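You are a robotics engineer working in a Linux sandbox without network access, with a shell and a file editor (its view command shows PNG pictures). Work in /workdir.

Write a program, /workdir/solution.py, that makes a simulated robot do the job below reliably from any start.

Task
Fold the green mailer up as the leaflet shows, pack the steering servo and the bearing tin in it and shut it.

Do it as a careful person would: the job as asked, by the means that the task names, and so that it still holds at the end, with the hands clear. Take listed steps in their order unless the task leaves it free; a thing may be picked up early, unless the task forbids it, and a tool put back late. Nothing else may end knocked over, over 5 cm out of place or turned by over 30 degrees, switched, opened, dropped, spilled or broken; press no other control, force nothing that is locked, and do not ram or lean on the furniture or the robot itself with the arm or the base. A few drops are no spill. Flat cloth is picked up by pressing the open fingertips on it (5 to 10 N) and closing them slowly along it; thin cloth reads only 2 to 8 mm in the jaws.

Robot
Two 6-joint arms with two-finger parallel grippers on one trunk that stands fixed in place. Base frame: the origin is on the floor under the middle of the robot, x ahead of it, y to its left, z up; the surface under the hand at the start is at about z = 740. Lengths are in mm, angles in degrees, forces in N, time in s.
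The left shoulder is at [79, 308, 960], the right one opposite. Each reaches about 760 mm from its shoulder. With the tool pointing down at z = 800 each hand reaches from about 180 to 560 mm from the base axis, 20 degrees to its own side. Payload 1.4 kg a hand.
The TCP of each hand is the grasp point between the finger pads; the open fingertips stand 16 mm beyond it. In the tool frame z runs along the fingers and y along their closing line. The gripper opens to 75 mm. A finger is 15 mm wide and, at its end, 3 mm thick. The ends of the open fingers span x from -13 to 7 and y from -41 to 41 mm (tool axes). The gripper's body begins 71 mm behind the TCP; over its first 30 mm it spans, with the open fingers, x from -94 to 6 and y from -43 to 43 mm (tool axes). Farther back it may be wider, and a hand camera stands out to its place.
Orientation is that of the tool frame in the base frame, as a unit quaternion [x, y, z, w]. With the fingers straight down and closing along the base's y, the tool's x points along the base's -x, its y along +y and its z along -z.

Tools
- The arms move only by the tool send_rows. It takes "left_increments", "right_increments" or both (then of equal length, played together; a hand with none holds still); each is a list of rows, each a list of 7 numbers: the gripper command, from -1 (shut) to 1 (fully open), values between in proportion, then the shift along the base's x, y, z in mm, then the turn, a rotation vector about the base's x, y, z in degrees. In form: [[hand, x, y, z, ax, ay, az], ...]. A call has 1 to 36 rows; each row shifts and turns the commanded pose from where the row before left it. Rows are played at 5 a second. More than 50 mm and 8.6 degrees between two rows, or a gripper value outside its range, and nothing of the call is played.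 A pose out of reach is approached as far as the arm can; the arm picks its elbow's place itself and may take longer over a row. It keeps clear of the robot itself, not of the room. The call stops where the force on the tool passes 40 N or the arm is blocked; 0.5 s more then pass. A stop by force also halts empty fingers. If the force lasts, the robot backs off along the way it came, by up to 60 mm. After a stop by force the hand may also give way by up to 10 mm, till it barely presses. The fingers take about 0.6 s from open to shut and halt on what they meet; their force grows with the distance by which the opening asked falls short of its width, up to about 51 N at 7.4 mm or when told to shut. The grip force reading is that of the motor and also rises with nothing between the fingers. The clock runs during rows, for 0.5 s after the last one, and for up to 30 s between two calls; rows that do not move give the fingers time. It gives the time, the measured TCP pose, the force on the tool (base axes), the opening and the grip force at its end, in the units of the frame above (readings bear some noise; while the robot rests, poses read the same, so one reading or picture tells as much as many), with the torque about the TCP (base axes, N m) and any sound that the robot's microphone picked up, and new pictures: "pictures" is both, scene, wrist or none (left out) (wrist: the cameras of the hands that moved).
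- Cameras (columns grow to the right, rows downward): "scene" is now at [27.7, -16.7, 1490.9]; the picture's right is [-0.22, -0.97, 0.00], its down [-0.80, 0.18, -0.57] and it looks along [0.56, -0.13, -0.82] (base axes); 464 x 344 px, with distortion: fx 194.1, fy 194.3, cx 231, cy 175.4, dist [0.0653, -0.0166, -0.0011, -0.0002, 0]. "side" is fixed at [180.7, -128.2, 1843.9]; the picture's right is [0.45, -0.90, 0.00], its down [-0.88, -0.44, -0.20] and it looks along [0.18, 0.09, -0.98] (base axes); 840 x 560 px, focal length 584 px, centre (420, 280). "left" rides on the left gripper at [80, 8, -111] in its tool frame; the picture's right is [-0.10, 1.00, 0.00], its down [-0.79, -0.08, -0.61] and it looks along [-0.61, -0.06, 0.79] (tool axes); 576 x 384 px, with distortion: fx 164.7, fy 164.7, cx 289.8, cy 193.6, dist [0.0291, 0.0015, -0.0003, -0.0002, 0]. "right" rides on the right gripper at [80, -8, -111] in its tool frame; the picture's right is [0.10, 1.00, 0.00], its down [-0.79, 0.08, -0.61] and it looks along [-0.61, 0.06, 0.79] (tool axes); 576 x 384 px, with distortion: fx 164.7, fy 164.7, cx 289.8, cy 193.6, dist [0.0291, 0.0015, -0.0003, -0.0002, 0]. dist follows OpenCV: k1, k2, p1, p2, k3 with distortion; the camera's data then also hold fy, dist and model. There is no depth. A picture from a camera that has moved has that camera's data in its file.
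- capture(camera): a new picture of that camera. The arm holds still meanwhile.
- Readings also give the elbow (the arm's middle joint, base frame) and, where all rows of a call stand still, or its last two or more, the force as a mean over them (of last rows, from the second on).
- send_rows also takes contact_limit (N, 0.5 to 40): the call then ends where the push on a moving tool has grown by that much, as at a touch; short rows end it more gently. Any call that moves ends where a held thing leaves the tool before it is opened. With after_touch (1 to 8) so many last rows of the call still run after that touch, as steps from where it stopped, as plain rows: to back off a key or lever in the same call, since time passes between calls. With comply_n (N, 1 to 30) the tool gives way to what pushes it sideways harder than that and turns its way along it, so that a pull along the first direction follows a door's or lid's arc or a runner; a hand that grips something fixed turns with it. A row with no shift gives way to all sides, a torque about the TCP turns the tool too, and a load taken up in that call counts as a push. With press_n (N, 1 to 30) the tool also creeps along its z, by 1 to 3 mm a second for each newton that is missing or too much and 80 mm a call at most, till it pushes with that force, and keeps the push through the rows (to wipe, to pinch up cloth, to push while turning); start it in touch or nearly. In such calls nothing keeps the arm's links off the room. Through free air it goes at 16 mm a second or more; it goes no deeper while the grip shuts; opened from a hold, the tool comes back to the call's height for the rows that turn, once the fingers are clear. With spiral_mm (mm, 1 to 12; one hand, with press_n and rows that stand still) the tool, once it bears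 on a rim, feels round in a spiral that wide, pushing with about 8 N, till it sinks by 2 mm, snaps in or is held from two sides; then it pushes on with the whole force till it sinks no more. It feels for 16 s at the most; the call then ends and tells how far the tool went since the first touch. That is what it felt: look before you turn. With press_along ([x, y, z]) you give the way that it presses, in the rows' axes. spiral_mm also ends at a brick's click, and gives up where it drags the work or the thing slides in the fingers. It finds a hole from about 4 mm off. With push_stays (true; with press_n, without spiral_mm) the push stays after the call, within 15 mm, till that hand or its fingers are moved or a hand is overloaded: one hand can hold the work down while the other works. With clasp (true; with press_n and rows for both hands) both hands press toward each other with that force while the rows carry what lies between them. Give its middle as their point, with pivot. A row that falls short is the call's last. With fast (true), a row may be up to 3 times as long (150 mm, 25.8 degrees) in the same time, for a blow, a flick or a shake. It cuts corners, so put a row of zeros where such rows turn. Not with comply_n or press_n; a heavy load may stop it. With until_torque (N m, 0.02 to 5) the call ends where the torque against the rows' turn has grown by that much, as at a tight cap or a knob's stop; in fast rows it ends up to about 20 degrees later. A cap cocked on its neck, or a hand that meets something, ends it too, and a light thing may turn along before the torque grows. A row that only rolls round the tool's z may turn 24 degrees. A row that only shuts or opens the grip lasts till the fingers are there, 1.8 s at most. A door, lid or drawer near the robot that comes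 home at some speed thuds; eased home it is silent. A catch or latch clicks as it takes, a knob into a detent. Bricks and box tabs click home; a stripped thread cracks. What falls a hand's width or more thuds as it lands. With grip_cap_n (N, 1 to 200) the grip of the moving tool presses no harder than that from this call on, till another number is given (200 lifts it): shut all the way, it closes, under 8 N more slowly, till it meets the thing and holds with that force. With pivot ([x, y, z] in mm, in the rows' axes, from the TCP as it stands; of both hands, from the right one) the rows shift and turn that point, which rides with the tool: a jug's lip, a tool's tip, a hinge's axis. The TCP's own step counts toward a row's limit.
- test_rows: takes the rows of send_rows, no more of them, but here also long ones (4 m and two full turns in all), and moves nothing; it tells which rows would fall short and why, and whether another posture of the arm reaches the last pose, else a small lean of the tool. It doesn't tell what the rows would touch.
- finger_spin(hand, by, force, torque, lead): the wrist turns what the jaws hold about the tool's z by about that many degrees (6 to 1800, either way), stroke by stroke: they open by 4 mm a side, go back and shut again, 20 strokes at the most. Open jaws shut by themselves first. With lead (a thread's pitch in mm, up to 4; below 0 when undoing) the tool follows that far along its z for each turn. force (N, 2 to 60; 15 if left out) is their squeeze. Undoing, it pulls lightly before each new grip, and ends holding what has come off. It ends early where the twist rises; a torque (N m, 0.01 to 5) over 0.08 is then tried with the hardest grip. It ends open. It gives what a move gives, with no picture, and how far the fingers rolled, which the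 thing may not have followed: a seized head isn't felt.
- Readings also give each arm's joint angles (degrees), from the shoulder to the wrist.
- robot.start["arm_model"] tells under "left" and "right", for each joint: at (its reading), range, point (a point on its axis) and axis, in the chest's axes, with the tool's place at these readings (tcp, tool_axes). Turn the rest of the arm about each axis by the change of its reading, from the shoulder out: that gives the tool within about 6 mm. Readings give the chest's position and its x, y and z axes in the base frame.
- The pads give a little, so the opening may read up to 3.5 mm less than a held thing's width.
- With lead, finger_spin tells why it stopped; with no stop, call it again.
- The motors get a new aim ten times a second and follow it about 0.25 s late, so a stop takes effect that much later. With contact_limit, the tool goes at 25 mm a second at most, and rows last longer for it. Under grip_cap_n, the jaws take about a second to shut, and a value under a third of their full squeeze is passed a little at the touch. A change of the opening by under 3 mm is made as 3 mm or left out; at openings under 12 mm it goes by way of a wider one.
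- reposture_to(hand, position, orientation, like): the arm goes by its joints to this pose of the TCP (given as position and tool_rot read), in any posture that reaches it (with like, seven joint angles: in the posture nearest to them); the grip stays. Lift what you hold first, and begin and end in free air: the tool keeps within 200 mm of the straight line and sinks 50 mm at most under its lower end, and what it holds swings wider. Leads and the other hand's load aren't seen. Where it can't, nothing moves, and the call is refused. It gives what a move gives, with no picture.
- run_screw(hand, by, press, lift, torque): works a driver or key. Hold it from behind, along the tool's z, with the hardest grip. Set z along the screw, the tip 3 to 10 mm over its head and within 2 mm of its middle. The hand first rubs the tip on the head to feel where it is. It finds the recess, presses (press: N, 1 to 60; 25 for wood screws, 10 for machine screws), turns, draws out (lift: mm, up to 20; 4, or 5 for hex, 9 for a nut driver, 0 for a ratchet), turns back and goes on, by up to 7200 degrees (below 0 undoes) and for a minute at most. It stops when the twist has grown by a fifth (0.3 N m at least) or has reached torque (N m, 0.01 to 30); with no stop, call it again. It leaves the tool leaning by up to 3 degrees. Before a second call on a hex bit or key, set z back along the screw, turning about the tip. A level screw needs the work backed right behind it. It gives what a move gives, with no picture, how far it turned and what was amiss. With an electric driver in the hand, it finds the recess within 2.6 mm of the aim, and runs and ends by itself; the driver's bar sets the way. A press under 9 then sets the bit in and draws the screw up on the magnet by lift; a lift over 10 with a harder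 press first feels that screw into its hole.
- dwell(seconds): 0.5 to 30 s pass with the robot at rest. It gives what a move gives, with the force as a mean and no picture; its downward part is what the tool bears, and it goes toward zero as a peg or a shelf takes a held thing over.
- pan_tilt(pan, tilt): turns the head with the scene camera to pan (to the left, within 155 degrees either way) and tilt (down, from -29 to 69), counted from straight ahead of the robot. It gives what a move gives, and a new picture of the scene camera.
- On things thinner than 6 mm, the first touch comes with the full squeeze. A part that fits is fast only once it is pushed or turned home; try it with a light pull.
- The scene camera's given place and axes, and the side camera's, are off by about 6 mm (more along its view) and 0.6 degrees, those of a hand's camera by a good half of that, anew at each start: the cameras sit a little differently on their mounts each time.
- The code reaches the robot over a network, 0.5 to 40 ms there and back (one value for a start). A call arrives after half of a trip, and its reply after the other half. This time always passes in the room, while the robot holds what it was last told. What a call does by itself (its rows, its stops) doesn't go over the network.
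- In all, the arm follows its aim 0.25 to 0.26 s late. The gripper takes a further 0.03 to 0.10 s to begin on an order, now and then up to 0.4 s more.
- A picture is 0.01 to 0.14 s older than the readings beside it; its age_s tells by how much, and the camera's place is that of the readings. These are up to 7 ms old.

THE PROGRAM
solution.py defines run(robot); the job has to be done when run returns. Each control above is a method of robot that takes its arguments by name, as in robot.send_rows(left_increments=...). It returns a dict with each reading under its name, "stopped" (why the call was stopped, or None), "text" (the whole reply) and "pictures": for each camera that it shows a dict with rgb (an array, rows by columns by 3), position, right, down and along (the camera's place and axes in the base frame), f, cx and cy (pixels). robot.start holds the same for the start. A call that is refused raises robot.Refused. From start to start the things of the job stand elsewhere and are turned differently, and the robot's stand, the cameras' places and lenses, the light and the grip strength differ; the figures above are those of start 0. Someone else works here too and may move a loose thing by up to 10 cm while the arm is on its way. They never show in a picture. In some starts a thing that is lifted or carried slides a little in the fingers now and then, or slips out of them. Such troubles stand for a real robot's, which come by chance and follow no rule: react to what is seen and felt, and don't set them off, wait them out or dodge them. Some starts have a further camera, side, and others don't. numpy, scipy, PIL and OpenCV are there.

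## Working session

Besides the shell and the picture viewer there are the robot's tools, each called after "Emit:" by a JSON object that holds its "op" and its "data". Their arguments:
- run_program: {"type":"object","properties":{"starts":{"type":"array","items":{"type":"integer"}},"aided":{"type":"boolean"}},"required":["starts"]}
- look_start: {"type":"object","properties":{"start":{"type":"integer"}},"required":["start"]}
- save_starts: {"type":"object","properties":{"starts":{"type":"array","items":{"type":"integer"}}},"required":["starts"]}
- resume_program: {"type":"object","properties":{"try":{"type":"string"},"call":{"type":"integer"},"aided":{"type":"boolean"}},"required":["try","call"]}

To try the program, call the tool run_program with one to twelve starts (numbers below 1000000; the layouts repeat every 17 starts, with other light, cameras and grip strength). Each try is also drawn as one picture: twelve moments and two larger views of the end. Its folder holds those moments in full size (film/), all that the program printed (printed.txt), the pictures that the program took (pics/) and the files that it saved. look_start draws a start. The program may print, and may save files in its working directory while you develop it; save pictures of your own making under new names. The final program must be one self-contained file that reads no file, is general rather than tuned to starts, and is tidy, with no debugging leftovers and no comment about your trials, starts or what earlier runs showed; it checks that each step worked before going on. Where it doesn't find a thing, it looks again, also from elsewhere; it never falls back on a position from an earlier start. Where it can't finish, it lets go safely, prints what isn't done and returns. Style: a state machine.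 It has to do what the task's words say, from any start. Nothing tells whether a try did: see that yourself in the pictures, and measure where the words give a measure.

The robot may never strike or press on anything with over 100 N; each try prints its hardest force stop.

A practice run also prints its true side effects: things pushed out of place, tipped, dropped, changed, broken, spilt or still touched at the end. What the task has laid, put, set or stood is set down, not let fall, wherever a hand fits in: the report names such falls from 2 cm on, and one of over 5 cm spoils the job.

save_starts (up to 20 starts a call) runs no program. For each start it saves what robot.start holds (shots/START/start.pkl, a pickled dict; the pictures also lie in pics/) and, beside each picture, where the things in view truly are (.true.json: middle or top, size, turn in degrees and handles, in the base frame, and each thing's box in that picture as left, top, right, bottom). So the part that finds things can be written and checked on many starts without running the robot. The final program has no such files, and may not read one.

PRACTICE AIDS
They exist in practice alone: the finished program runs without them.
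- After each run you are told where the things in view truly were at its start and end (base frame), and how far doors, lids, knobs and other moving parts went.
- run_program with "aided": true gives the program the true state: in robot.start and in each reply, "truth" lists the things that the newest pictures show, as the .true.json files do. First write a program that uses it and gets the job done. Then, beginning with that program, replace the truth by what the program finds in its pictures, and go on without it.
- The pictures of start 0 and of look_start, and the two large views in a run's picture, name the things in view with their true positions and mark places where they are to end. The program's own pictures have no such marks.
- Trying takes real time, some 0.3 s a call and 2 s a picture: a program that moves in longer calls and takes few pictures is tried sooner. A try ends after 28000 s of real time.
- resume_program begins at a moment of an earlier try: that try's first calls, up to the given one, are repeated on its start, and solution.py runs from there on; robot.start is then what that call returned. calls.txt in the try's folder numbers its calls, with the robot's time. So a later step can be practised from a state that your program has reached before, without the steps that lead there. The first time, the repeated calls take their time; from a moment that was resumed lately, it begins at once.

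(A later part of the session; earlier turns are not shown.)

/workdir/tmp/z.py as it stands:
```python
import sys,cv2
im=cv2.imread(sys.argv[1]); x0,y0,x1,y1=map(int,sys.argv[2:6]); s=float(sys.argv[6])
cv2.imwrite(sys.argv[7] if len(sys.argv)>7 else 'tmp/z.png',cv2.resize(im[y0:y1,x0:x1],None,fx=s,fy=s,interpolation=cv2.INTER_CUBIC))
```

View /workdir/tmp/z1.png

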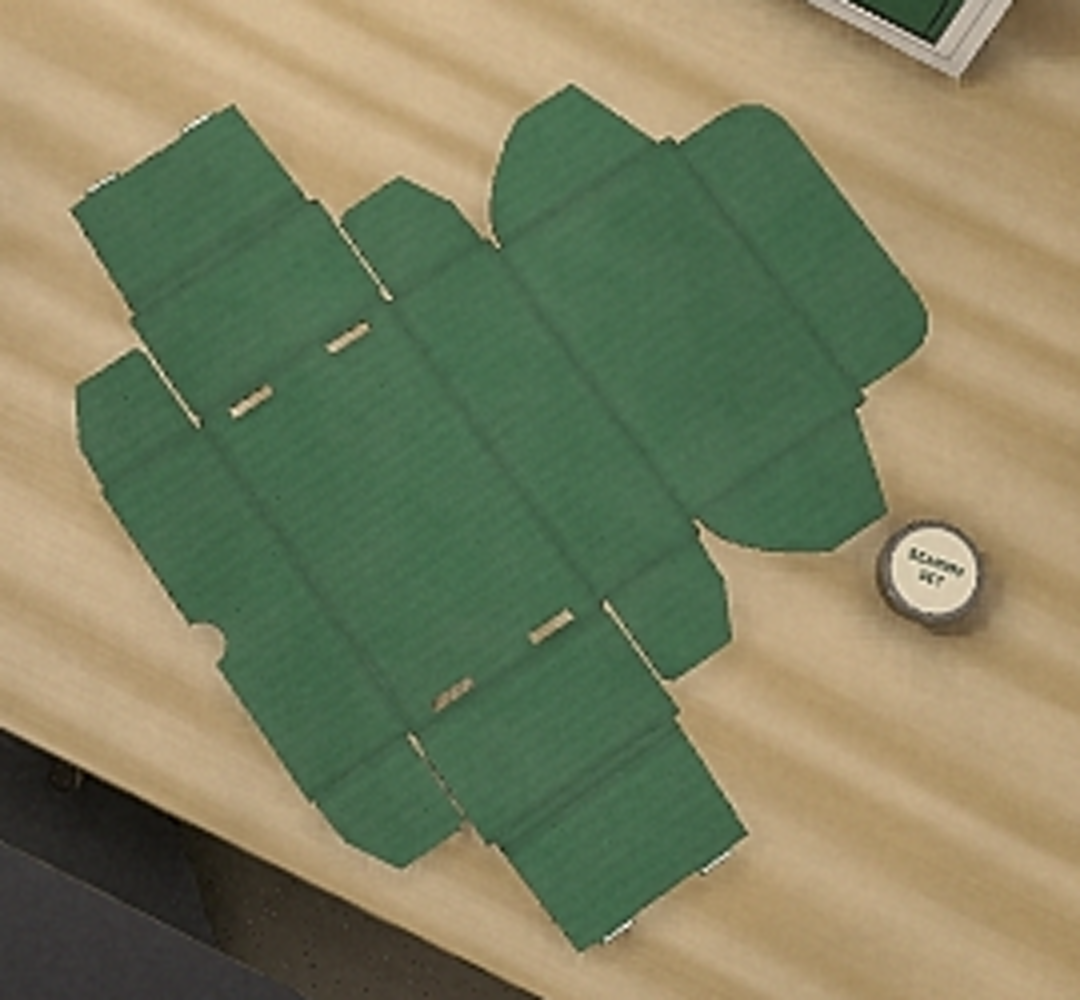

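View /workdir/tmp/z2.png

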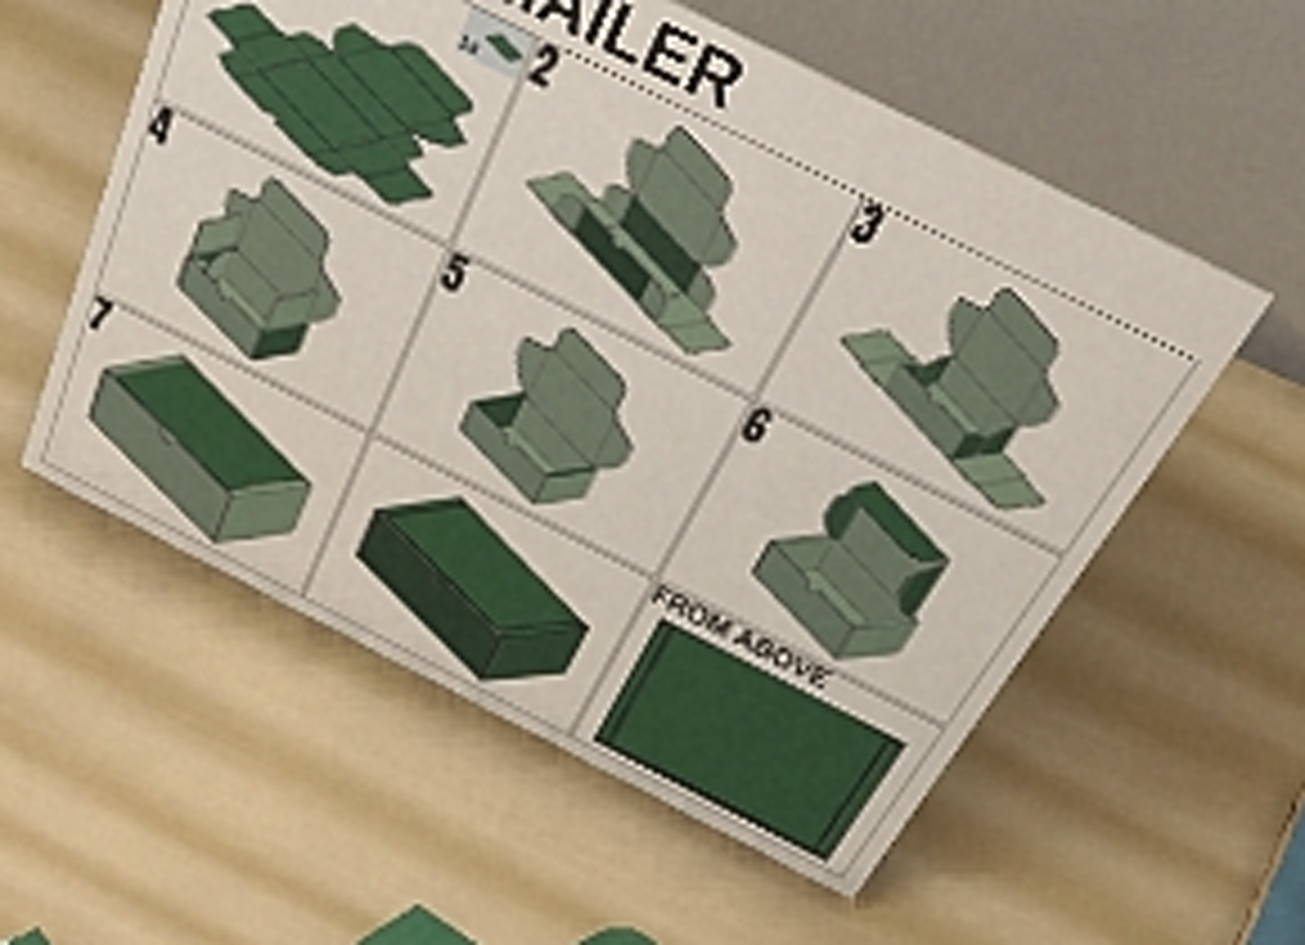

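View /workdir/tmp/a.png

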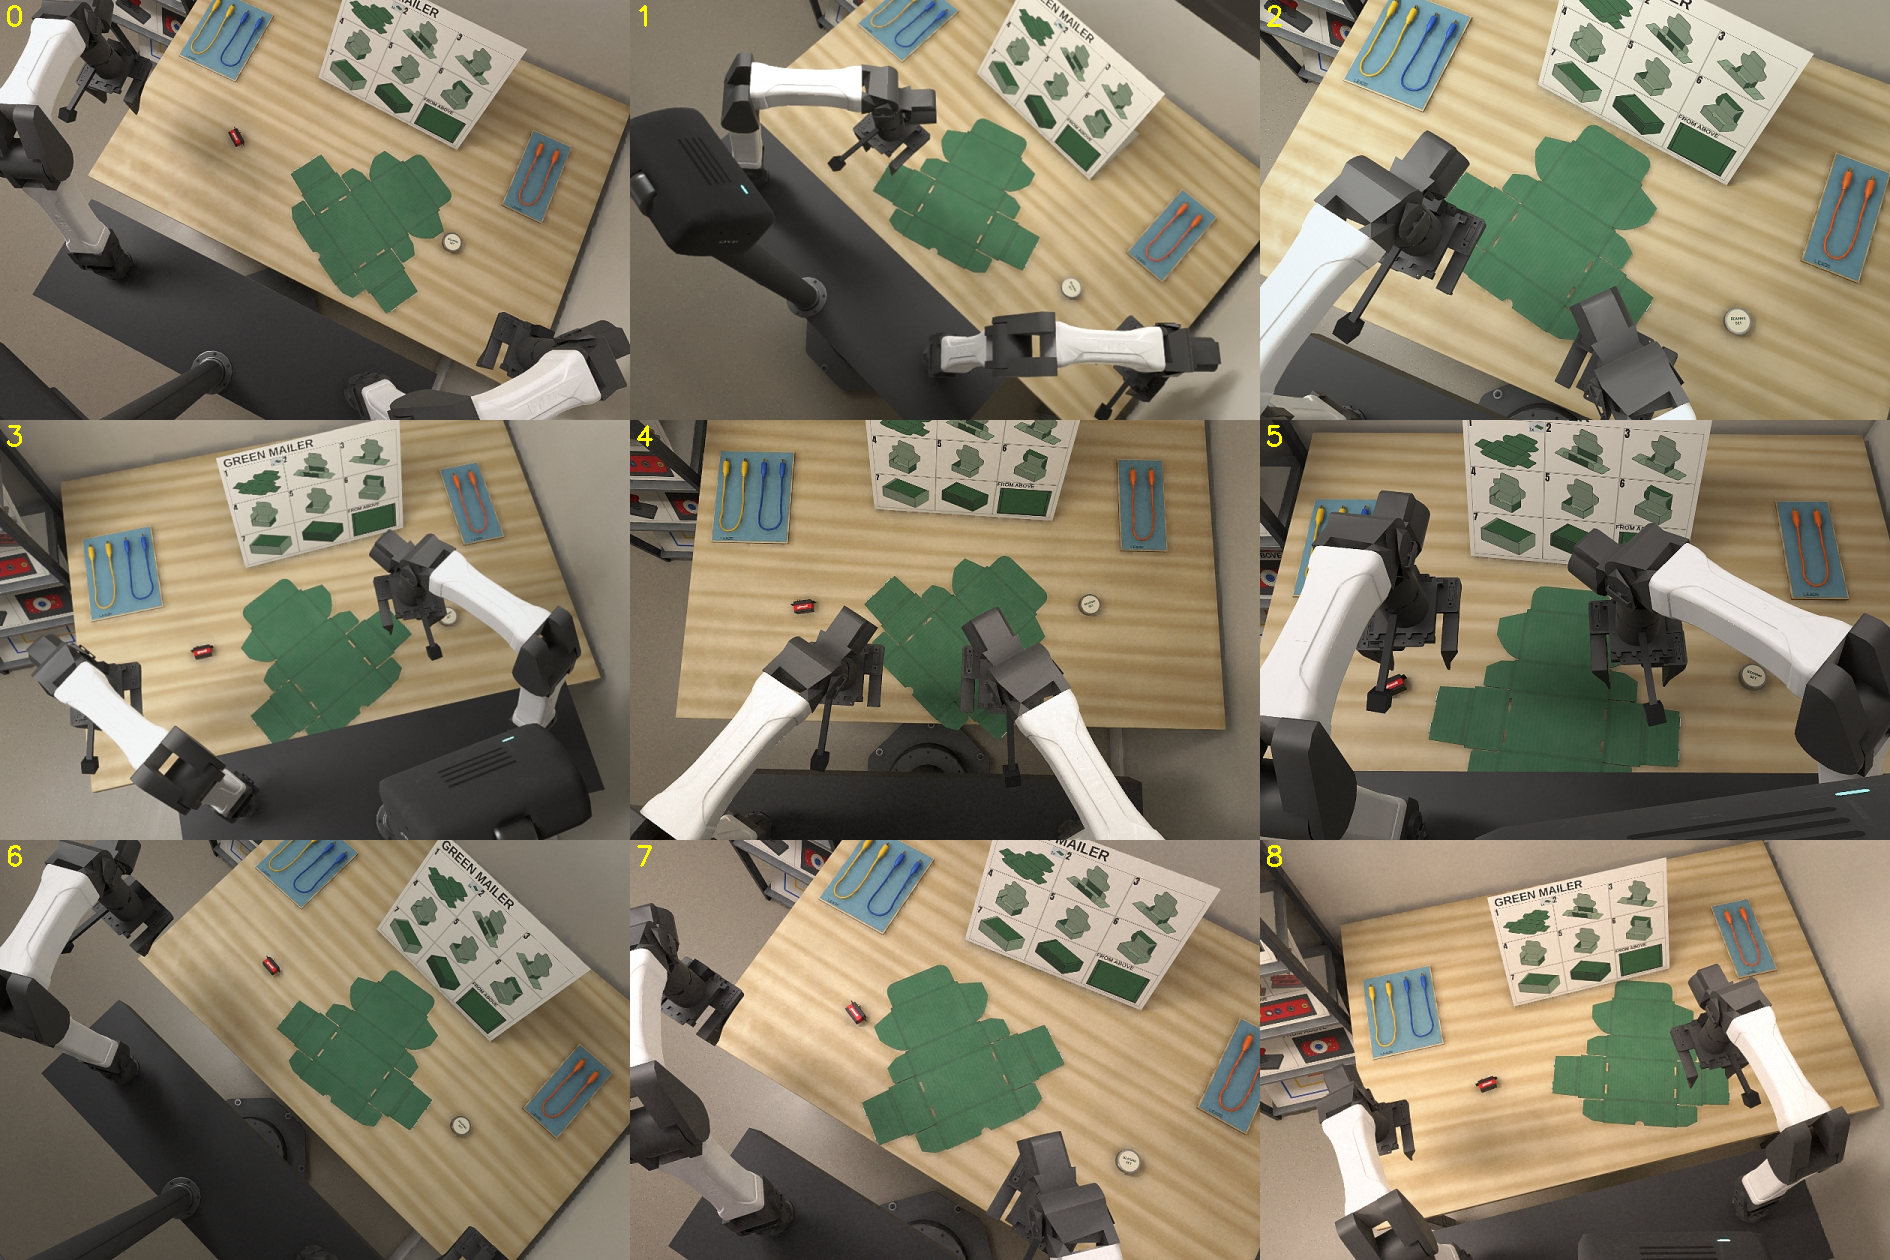

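View /workdir/tmp/b.png

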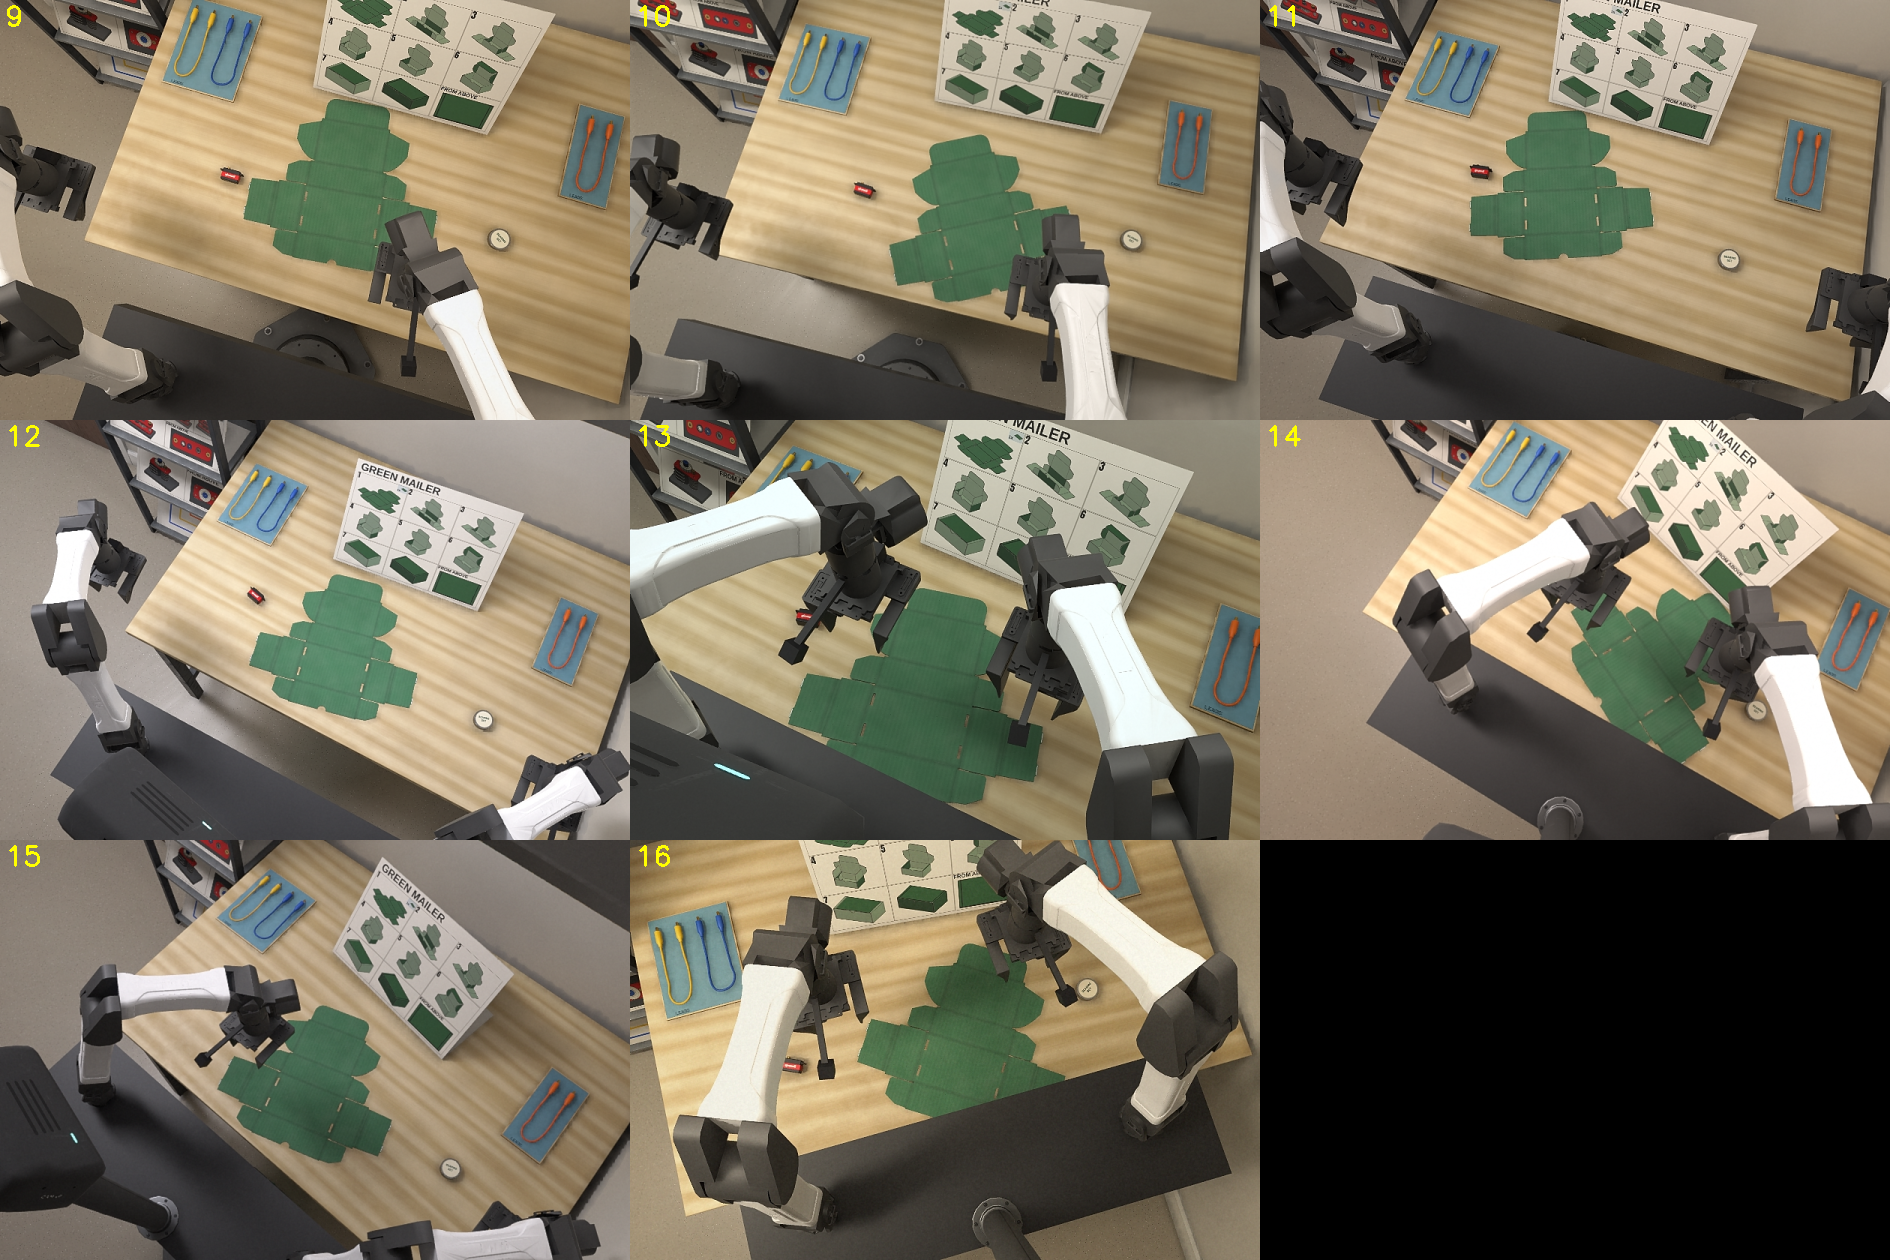

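```bash
cd /workdir; python3 - <<'E'
import json,glob,pickle,numpy as np
from collections import defaultdict
D=defaultdict(lambda:defaultdict(list)); other=defaultdict(list)
for i in range(17):
    th={}
    for f in glob.glob(f'/workdir/shots/{i}/pics/*.true.json'):
        for t in json.load(open(f))['things']: th[t['name']]=t
    m=th['green mailer']; a=np.radians(m['yaw']); R=np.array([[np.cos(a),-np.sin(a),0],[np.sin(a),np.cos(a),0],[0,0,1]]); c=np.array(m['centre']); c[2]=740
    for n,t in th.items():
        if n.startswith('green mailer '):
            for k in ['centre','pivot','top']:
                if k in t: D[n][k].append(R.T@(np.array(t[k])-c))
            if 'handles' in t: D[n]['h'].append(R.T@(np.array(t['handles'][0])-c))
            if 'axis' in t: D[n]['axis'].append(R.T@np.array(t['axis'])); D[n]['so'].append(t['shut_open']); D[n]['now'].append([t['now']])
        else: other[n].append(i)
for n in sorted(D):
    print(n,len(D[n].get('centre',[])),{k:np.round(np.mean(v,0),1).tolist() for k,v in D[n].items() if len(v)})
print(dict(other))
E
```

```text
green mailer back wall 12 {'centre': [-0.5, 83.6, 1.0], 'pivot': [-0.1, 54.0, 1.0], 'axis': [1.0, 0.0, 0.0], 'so': [90.0, 0.0], 'now': [0.0]}
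green mailer front wall 10 {'centre': [0.4, -83.2, 1.0], 'pivot': [0.1, -54.0, 1.0], 'axis': [-1.0, -0.0, 0.0], 'so': [90.0, 0.0], 'now': [0.0]}
green mailer inside 0 {'top': [0.0, 3.9, 3.0]}
green mailer left back ear 11 {'centre': [-111.0, 81.8, 1.0], 'pivot': [-87.6, 83.9, 1.0], 'h': [-129.6, 77.7, 1.0], 'axis': [-0.0, 1.0, 0.0], 'so': [90.0, 0.0], 'now': [0.0]}
green mailer left front ear 13 {'centre': [-110.9, -82.3, 1.0], 'pivot': [-87.3, -84.4, 1.0], 'h': [-129.2, -78.5, 1.0], 'axis': [-0.0, 1.0, 0.0], 'so': [90.0, 0.0], 'now': [0.0]}
green mailer left inner wall 14 {'centre': [-185.8, -0.1, 1.0], 'pivot': [-156.8, -0.0, 1.0], 'h': [-207.1, -0.3, 1.0], 'axis': [-0.0, 1.0, 0.0], 'so': [90.0, 0.0], 'now': [0.0]}
green mailer left lid wing 4 {'centre': [-101.0, 165.7, 1.0], 'pivot': [-79.5, 163.7, 1.0], 'h': [-121.2, 176.8, 1.0], 'axis': [-0.0, 1.0, 0.0], 'so': [90.0, 0.0], 'now': [0.0]}
green mailer left outer wall 14 {'centre': [-120.4, -0.3, 1.0], 'pivot': [-90.8, -0.3, 1.0], 'axis': [-0.0, 1.0, 0.0], 'so': [90.0, 0.0], 'now': [0.0]}
green mailer left wall top 13 {'centre': [-153.4, -0.1, 1.0], 'pivot': [-149.9, -0.3, 1.0], 'axis': [-0.0, 1.0, 0.0], 'so': [90.0, 0.0], 'now': [0.0]}
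green mailer lid 6 {'centre': [-0.5, 165.0, 1.0], 'pivot': [-0.6, 112.8, 1.0], 'axis': [1.0, 0.0, 0.0], 'so': [90.0, 0.0], 'now': [0.0]}
green mailer right back ear 13 {'centre': [111.0, 82.2, 1.0], 'pivot': [87.1, 84.4, 1.0], 'h': [129.0, 78.4, 1.0], 'axis': [0.0, -1.0, 0.0], 'so': [90.0, 0.0], 'now': [0.0]}
green mailer right front ear 14 {'centre': [111.5, -81.9, 1.0], 'pivot': [87.6, -84.0, 1.0], 'h': [129.6, -78.0, 1.0], 'axis': [0.0, -1.0, 0.0], 'so': [90.0, 0.0], 'now': [0.0]}
green mailer right inner wall 13 {'centre': [185.6, 0.5, 1.0], 'pivot': [156.4, 0.5, 1.0], 'h': [206.8, 0.7, 1.0], 'axis': [0.0, -1.0, 0.0], 'so': [90.0, 0.0], 'now': [0.0]}
green mailer right lid wing 9 {'centre': [100.7, 166.0, 1.0], 'pivot': [78.9, 163.8, 1.0], 'h': [120.9, 177.0, 1.0], 'axis': [0.0, -1.0, 0.0], 'so': [90.0, 0.0], 'now': [0.0]}
green mailer right outer wall 15 {'centre': [120.4, 0.3, 1.0], 'pivot': [90.8, 0.2, 1.0], 'axis': [0.0, -1.0, 0.0], 'so': [90.0, 0.0], 'now': [0.0]}
green mailer right wall top 12 {'centre': [153.4, 0.4, 1.0], 'pivot': [149.8, 0.5, 1.0], 'axis': [0.0, -1.0, 0.0], 'so': [90.0, 0.0], 'now': [0.0]}
green mailer tuck flap 1 {'centre': [1.1, 243.6, 1.0], 'pivot': [0.9, 217.5, 1.0], 'h': [1.6, 261.6, 1.0], 'axis': [1.0, 0.0, 0.0], 'so': [90.0, 0.0], 'now': [0.0]}
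{'green mailer': [0, 1, 2, 3, 4, 5, 6, 7, 8, 9, 10, 11, 12, 13, 14, 15, 16], 'steering servo': [0, 1, 2, 3, 4, 5, 6, 7, 8, 9, 10, 11, 12, 13, 14, 15, 16], 'bearing tin': [0, 1, 2, 3, 4, 5, 6, 7, 8, 9, 10, 11, 12, 13, 14, 15, 16], 'yellow phase lead': [0], 'blue phase lead': [0], 'first lead board': [0]}
```

```bash
cd /workdir
python3 - <<'E'
import json,glob,pickle,numpy as np,cv2
def proj(p,P):
    d=P-p['position']; X=np.stack([d@p['right'],d@p['down'],d@p['along']],-1)
    x,y=X[...,0]/X[...,2],X[...,1]/X[...,2]
    if 'dist' in p:
        k1,k2,p1,p2,k3=p['dist']; r2=x*x+y*y; f=1+k1*r2+k2*r2*r2
        x,y=x*f+2*p1*x*y+p2*(r2+2*x*x),y*f+p1*(r2+2*y*y)+2*p2*x*y
    return x*p['f']+p['cx'],y*p.get('fy',p['f'])+p['cy']
out=[];ref=None;acc=[]
S=3
for i in [7,0,11,12,6,8,1,9,10,2,3,13]:
    s=pickle.load(open(f'shots/{i}/start.pkl','rb'))
    m=[t for t in json.load(open(f'shots/{i}/pics/000_side.true.json'))['things'] if t['name']=='green mailer'][0]
    a=np.radians(m['yaw']); R=np.array([[np.cos(a),-np.sin(a),0],[np.sin(a),np.cos(a),0],[0,0,1]]); c=np.array(m['centre']); c[2]=742.5
    xs,ys=np.meshgrid(np.arange(-240*S,240*S)/S,np.arange(290*S,-130*S,-1)/S)
    P=np.stack([xs,ys,0*xs],-1)@R.T+c
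    p=s['pictures']['side']; u,v=proj(p,P)
    im=cv2.remap(p['rgb'][...,::-1].copy(),u.astype('f'),v.astype('f'),cv2.INTER_CUBIC)
    g=(im[...,1].astype('f')-im[...,2])/(im.astype('f').sum(-1)+30)
    g=cv2.GaussianBlur(np.clip(g,-.03,.12),(0,0),2)
    if ref is None: ref=g; acc.append(im); continue
    W=np.eye(2,3,dtype='f')
    try:
        _,W=cv2.findTransformECC(cv2.GaussianBlur(ref,(0,0),12),cv2.GaussianBlur(g,(0,0),12),W,cv2.MOTION_AFFINE)
        _,W=cv2.findTransformECC(ref,g,W,cv2.MOTION_AFFINE)
    except Exception as e: print(i,'fail'); continue
    print(i,W.round(4).tolist())
    acc.append(cv2.warpAffine(im,W,im.shape[1::-1],flags=cv2.INTER_CUBIC|cv2.WARP_INVERSE_MAP))
m=np.median(np.array(acc),0).astype('uint8')
cv2.imwrite('tmp/blank.png',cv2.convertScaleAbs(m,alpha=1.4))
E
```

```text
0 [[1.0088000297546387, 9.999999747378752e-05, -18.338199615478516], [-0.0012000000569969416, 1.007699966430664, 18.597000122070312]]
11 [[1.0147000551223755, -0.0071000000461936, -7.09630012512207], [0.01269999984651804, 1.0140999555587769, -13.050999641418457]]
12 [[1.0054999589920044, -0.0006000000284984708, 6.690400123596191], [-0.0010000000474974513, 1.0068000555038452, 9.567999839782715]]
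6 [[1.006500005722046, -0.005799999926239252, 3.1140999794006348], [0.007499999832361937, 1.0078999996185303, -16.837200164794922]]
8 [[1.0088000297546387, -0.007699999958276749, -5.996099948883057], [0.008899999782443047, 1.0149999856948853, -28.683700561523438]]
1 [[1.0041999816894531, -0.01940000057220459, 12.079299926757812], [0.019200000911951065, 1.0078999996185303, -47.91400146484375]]
9 [[1.0118000507354736, 0.004600000102072954, -27.572999954223633], [-0.010200000368058681, 1.0121999979019165, -3.685699939727783]]
10 [[0.9991999864578247, -0.01209999993443489, 5.48960018157959], [-0.0003000000142492354, 1.003100037574768, -10.024700164794922]]
2 [[1.014799952507019, 0.0019000000320374966, -14.460800170898438], [0.0010000000474974513, 1.014299988746643, -7.227700233459473]]
3 [[1.0091999769210815, -0.0017000000225380063, -20.188100814819336], [0.003700000001117587, 1.0116000175476074, -23.537200927734375]]
13 [[1.0080000162124634, -0.0027000000700354576, -15.343899726867676], [0.011699999682605267, 1.0096999406814575, -44.206298828125]]
```

View /workdir/tmp/blank.png

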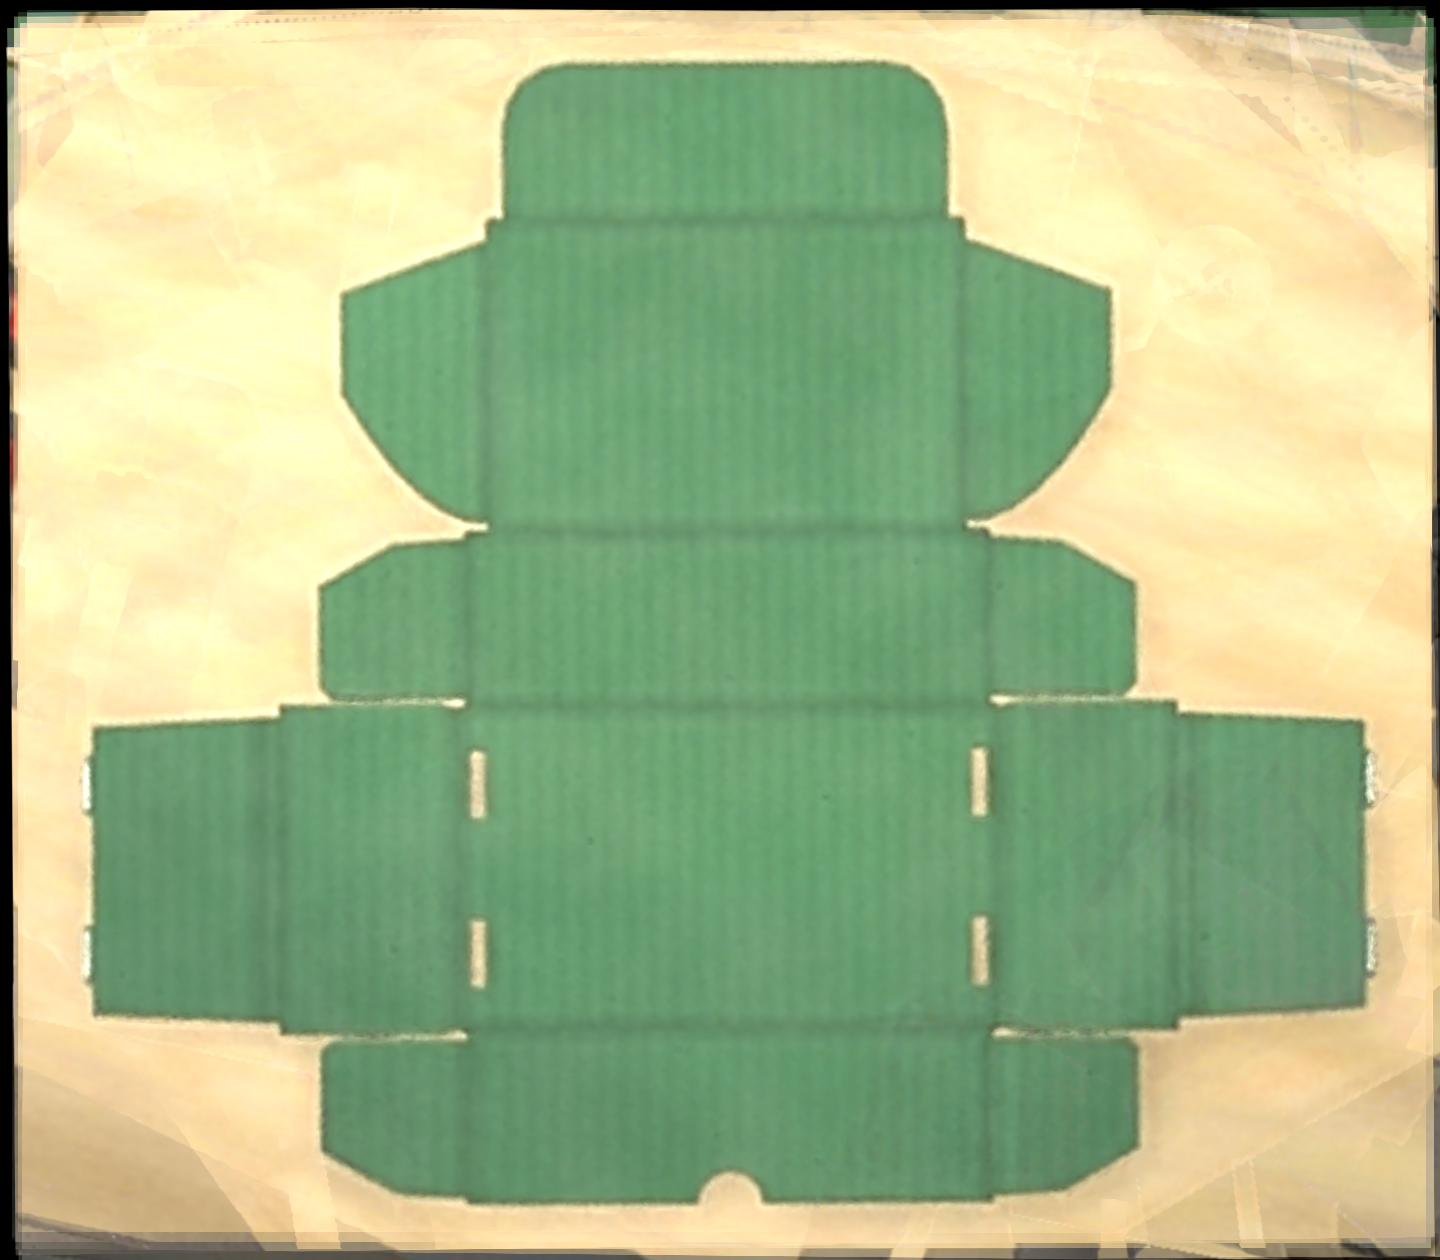

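```bash
cd /workdir
mkdir -p dev; cat > dev/lib0.py <<'E'
import numpy as np, pickle, time
from scipy.spatial.transform import Rotation as Rot
np.set_printoptions(precision=1,suppress=True,linewidth=160)
def V(*a): return np.array(a,float)
def unit(v): v=np.asarray(v,float); return v/np.linalg.norm(v)
def frame(z,x):
    z=unit(z); x=np.asarray(x,float); x=unit(x-z*(x@z)); return np.column_stack([x,np.cross(z,x),z])
def rz(d): return Rot.from_euler('z',d,degrees=True).as_matrix()
def rv(ax,d): return Rot.from_rotvec(unit(ax)*d,degrees=True).as_matrix()
DOWN=frame([0,0,-1],[-1,0,0])
class B:
    def __init__(s,robot):
        s.r=robot; s.last=robot.start; s.log=[]; s.truth={}
        s.cmd={h:list(s.pose(h)) for h in('left','right')}
        s.g={h:s.last[h+'_gripper_width']/37.5-1 for h in('left','right')}
        s.note(s.last,'start')
    def pose(s,h): return V(*s.last[h+'_position']),Rot.from_quat(s.last[h+'_tool_rot']).as_matrix()
    def note(s,r,tag):
        if 'left_position' in r: s.last=r
        t=r.get('truth')
        if t:
            for x in (t['things'] if isinstance(t,dict) else t): s.truth[x['name']]=x
        s.log.append(dict(tag=tag,cmd={h:[a.copy() for a in s.cmd[h]] for h in s.cmd},r=r))
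    def show(s,h,tag=''):
        p,R=s.pose(h); e=Rot.from_matrix(R@s.cmd[h][1].T).as_rotvec(degrees=True)
        print(f"{len(s.log)-1:3d} t={s.last['time']:.1f} {tag} {h[0]} p",p,'err',p-s.cmd[h][0],e,'F',s.last[h+'_wrist_force'],'w',s.last[h+'_gripper_width'],s.last[h+'_grasp_force'],'q',V(*s.last[h+'_joint angles']).round().astype(int).tolist(),s.last['stopped'] or '')
    def rows(s,h,path,step,turn):
        p,R=s.cmd[h]; out=[]; g=s.g[h]
        for w in path:
            p2=p if w[0] is None else V(*w[0]); R2=R if len(w)<2 or w[1] is None else w[1]
            if len(w)>2 and w[2] is not None: g=w[2]
            a=Rot.from_matrix(R2@R.T).as_rotvec(degrees=True)
            n=max(1,int(np.ceil(max(np.linalg.norm(p2-p)/step,np.linalg.norm(a)/turn)-1e-9)))
            if len(w)>3: n=w[3]
            out+=[[float(g),*map(float,(p2-p)/n),*map(float,a/n)]]*n; p,R=p2,R2
        s.cmd[h]=[p,R]; s.g[h]=g
        return out
    def go(s,tag='',step=30,turn=8,left=None,right=None,**kw):
        rows={h:s.rows(h,w,step,turn) for h,w in(('left',left),('right',right)) if w}
        n=max(map(len,rows.values()))
        for h in rows: rows[h]+=[[s.g[h],0,0,0,0,0,0]]*(n-len(rows[h]))
        pic=kw.pop('pictures',None)
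        for i in range(0,n,36):
            k=dict(kw)
            if pic and i+36>=n: k['pictures']=pic
            r=s.r.send_rows(**{h+'_increments':v[i:i+36] for h,v in rows.items()},**k)
            s.note(r,tag)
            if r['stopped']: break
        for h in rows: s.show(h,tag)
        return r
    def cap(s,*cams):
        for c in cams:
            r=s.r.capture(camera=c); s.note(r,'cap '+c)
        return r
    def angles(s):
        print('   ang',{n[13:]:t['now'] for n,t in s.truth.items() if 'now' in t and abs(t['now'])>.5},'M',[s.truth['green mailer'][k] for k in('centre','yaw','tilt')])
    def save(s):
        pickle.dump(s.log,open('log.pkl','wb'))
E
cat > dev/e1.py <<'E'
def run(robot):
    b=B(robot)
    try:
        print(type(robot.start.get('truth')))
        r=b.go('up',left=[([330,250,950],DOWN)],right=[([330,-250,950],DOWN)]); print(r['text']); print(r.keys())
        b.go('still',left=[(None,None,None,3)],right=[(None,None,None,3)])
        b.go('still',left=[(None,None,None,3)],right=[(None,None,None,3)])
        for i in range(3):
            b.go('dx',left=[(b.cmd['left'][0]+[3,0,0],)],right=[(b.cmd['right'][0]+[0,0,3],)])
        for i in range(3):
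            b.go('-dx',left=[(b.cmd['left'][0]-[3,0,0],)],right=[(b.cmd['right'][0]-[0,0,3],)])
        # left camera looks at right gripper
        b.go('look',left=[([380,80,880],rz(-90)@DOWN)],right=[([380,-60,830],DOWN)])
        r=b.cap('left','side','right'); print(r['text']); print(r.keys())
        b.go('shut',left=[(None,None,-1,4)],right=[(None,None,-1,4)])
        b.cap('left','right')
        b.go('look',right=[([380,-40,830],rz(90)@DOWN,1)])
        b.cap('left','right')
        b.go('shut',right=[(None,None,-1,4)])
        b.cap('left','right','side')
    finally: b.save()
E
cat dev/lib0.py dev/e1.py > solution.py
```

```text
(no output)
```

Emit:
{"op": "run_program", "data": {"starts": [12], "aided": true}}

```text
start 12: the program ran to its end; ended at 17 s after 23 calls; force stops 0; side effects: none; picture: runs/002_start12/film.png
truly, at the start (base frame, mm): green mailer middle [471.0, 0.0, 741.0], turned -78.0 degrees; steering servo middle [559.0, 279.0, 750.0], turned -104.0 degrees; green mailer inside top [475.0, 1.0, 743.0], turned -78.0 degrees; bearing tin middle [525.0, -394.0, 748.0], turned -75.0 degrees; green mailer left inner wall middle [432.0, 181.0, 741.0], turned to 0.0 degrees (shut 90.0, open 0.0); green mailer left wall top middle [439.0, 150.0, 741.0], turned to 0.0 degrees (shut 90.0, open 0.0); green mailer right inner wall middle [510.0, -182.0, 741.0], turned to 0.0 degrees (shut 90.0, open 0.0)
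truly, at the end (base frame, mm): green mailer middle [471.0, 0.0, 741.0], turned -78.0 degrees; steering servo middle [559.0, 279.0, 750.0], turned -104.0 degrees; green mailer inside top [475.0, 1.0, 743.0], turned -78.0 degrees; bearing tin middle [525.0, -394.0, 748.0], turned -75.0 degrees; green mailer front wall middle [390.0, -18.0, 741.0], turned to 0.0 degrees (shut 90.0, open 0.0); green mailer right front ear middle [414.0, -126.0, 741.0], turned to -0.0 degrees (shut 90.0, open 0.0); green mailer left front ear middle [367.0, 91.0, 741.0], turned to -0.0 degrees (shut 90.0, open 0.0); green mailer right outer wall middle [496.0, -118.0, 741.0], turned to -0.0 degrees (shut 90.0, open 0.0); green mailer right wall top middle [503.0, -150.0, 741.0], turned to 0.0 degrees (shut 90.0, open 0.0); green mailer left outer wall middle [446.0, 118.0, 741.0], turned to -0.0 degrees (shut 90.0, open 0.0); green mailer left wall top middle [439.0, 150.0, 741.0], turned to 0.0 degrees (shut 90.0, open 0.0); green mailer left inner wall middle [432.0, 181.0, 741.0], turned to 0.0 degrees (shut 90.0, open 0.0); green mailer right inner wall middle [510.0, -182.0, 741.0], turned to 0.0 degrees (shut 90.0, open 0.0); green mailer back wall middle [553.0, 18.0, 741.0], turned to -0.0 degrees (shut 90.0, open 0.0); green mailer right back ear middle [575.0, -91.0, 741.0], turned to 0.0 degrees (shut 90.0, open 0.0); green mailer left back ear middle [528.0, 126.0, 741.0], turned to 0.0 degrees (shut 90.0, open 0.0)
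truly, parts that move: green mailer left inner wall turns from 90 (shut) to 0 (open) degrees: 0 at the start, 0 to 0 on the way, 0 at the end; green mailer left wall top turns from 90 (shut) to 0 (open) degrees: 0 at the start, 0 to 0 on the way, 0 at the end; green mailer right inner wall turns from 90 (shut) to 0 (open) degrees: 0 at the start, 0 to 0 on the way, 0 at the end; green mailer right front ear turns from 90 (shut) to 0 (open) degrees: -0 at the start, -0 to -0 on the way, -0 at the end; green mailer left front ear turns from 90 (shut) to 0 (open) degrees: -0 at the start, -0 to -0 on the way, -0 at the end; green mailer left outer wall turns from 90 (shut) to 0 (open) degrees: -0 at the start, -0 to -0 on the way, -0 at the end; green mailer right wall top turns from 90 (shut) to 0 (open) degrees: 0 at the start, 0 to 0 on the way, 0 at the end; green mailer right outer wall turns from 90 (shut) to 0 (open) degrees: -0 at the start, -0 to -0 on the way, -0 at the end
] [-0.2  0.8 -0.2] F [-2.3, 0.4, -1.2] w 75.0 0.0 q [9, 11, 0, 100, 70, 90, 9] 
  4 t=5.6 dx r p [ 326.4 -252.4  949.3] err [-3.6 -2.4 -3.7] [0.3 0.6 0.2] F [-2.5, -1.1, -0.9] w 75.0 0.1 q [8, 10, 0, 101, 70, 90, 8] 
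  5 t=6.3 dx l p [330.8 250.3 950.2] err [-5.2  0.3  0.2] [-0.3  0.8 -0.2] F [-4.3, 0.8, -1.2] w 75.0 0.1 q [9, 11, 0, 99, 70, 90, 9] 
  5 t=6.3 dx r p [ 328.4 -251.9  951.6] err [-1.6 -1.9 -4.4] [0.5 0.2 0.1] F [-1.9, -1.9, -1.5] w 75.0 0.1 q [8, 10, 0, 100, 70, 90, 8] 
  6 t=7.1 dx l p [332.9 250.2 950.2] err [-6.1  0.2  0.2] [-0.3  0.7 -0.1] F [-4.3, 0.5, -1.7] w 75.0 0.1 q [9, 12, 0, 99, 70, 90, 9] 
  6 t=7.1 dx r p [ 328.8 -251.8  954.6] err [-1.2 -1.8 -4.4] [0.5 0.2 0.1] F [-2.2, -1.0, -1.5] w 75.0 0.0 q [8, 10, 0, 99, 71, 90, 8] 
  7 t=7.8 -dx l p [333.1 249.6 950.3] err [-2.9 -0.4  0.3] [-0.3  0.7 -0.2] F [-2.0, -0.1, -1.3] w 75.0 0.1 q [9, 12, 0, 99, 70, 90, 9] 
  7 t=7.8 -dx r p [ 328.6 -251.8  954.7] err [-1.4 -1.8 -1.3] [0.5 0.3 0.1] F [-0.7, -0.6, -1.7] w 75.0 0.0 q [8, 10, 0, 99, 71, 90, 8] 
  8 t=8.6 -dx l p [332.9 249.4 950.2] err [-0.1 -0.6  0.2] [-0.3  0.6 -0.2] F [1.8, -0.1, 1.1] w 75.0 0.2 q [9, 12, 0, 99, 70, 90, 9] 
  8 t=8.6 -dx r p [ 329.1 -251.7  954.5] err [-0.9 -1.7  1.5] [0.5 0.2 0.1] F [0.0, -1.4, 0.3] w 75.0 0.0 q [9, 10, 0, 99, 71, 90, 8] 
  9 t=9.3 -dx l p [332.  249.7 949.2] err [ 2.  -0.3 -0.8] [-0.2  0.9 -0.2] F [4.0, -0.4, 0.7] w 75.0 0.0 q [9, 12, 0, 99, 70, 90, 9] 
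  9 t=9.3 -dx r p [ 330.7 -251.4  954.4] err [ 0.7 -1.4  4.4] [ 0.5 -0.2  0.1] F [1.8, -1.2, 0.8] w 75.0 0.1 q [9, 10, 0, 99, 70, 90, 8] 
 10 t=12.0 look l p [365.9 110.4 894.1] err [-14.1  30.4  14.1] [-0.1  0.7 15.9] F [-3.6, 3.7, -0.8] w 75.0 0.2 q [36, 29, 0, 87, 64, 90, -38] 
 10 t=12.0 look r p [375.8 -62.4 834.4] err [-4.2 -2.4  4.4] [0.6 0.5 0.3] F [-3.8, -2.7, -0.2] w 75.0 0.1 q [33, 41, 0, 82, 57, 89, 33] 
taken
dict_keys(['stopped', 'text', 'taken', 'truth', 'pictures'])
 14 t=13.9 shut l p [367.2 110.4 894.3] err [-12.8  30.4  14.3] [-0.   0.7 15.1] F [-3.9, 2.9, -0.6] w 0.0 40.7 q [36, 30, 0, 87, 64, 90, -39] 
 14 t=13.9 shut r p [377.9 -61.  835.4] err [-2.1 -1.   5.4] [0.6 0.1 0.1] F [-4.2, -3.1, 0.3] w 0.0 39.6 q [33, 41, 0, 82, 57, 89, 33] 
 17 t=15.2 look r p [378.4 -60.8 835.2] err [ -1.6 -20.8   5.2] [  0.4   0.4 -89.9] F [-2.8, -2.8, -0.4] w 75.0 0.0 q [33, 41, 0, 82, 57, 90, 33] 
 20 t=17.1 shut r p [378.1 -60.8 835.2] err [ -1.9 -20.8   5.2] [  0.4   0.5 -89.8] F [-4.0, -2.6, 0.1] w 0.0 40.6 q [33, 41, 0, 82, 57, 89, 33]
```

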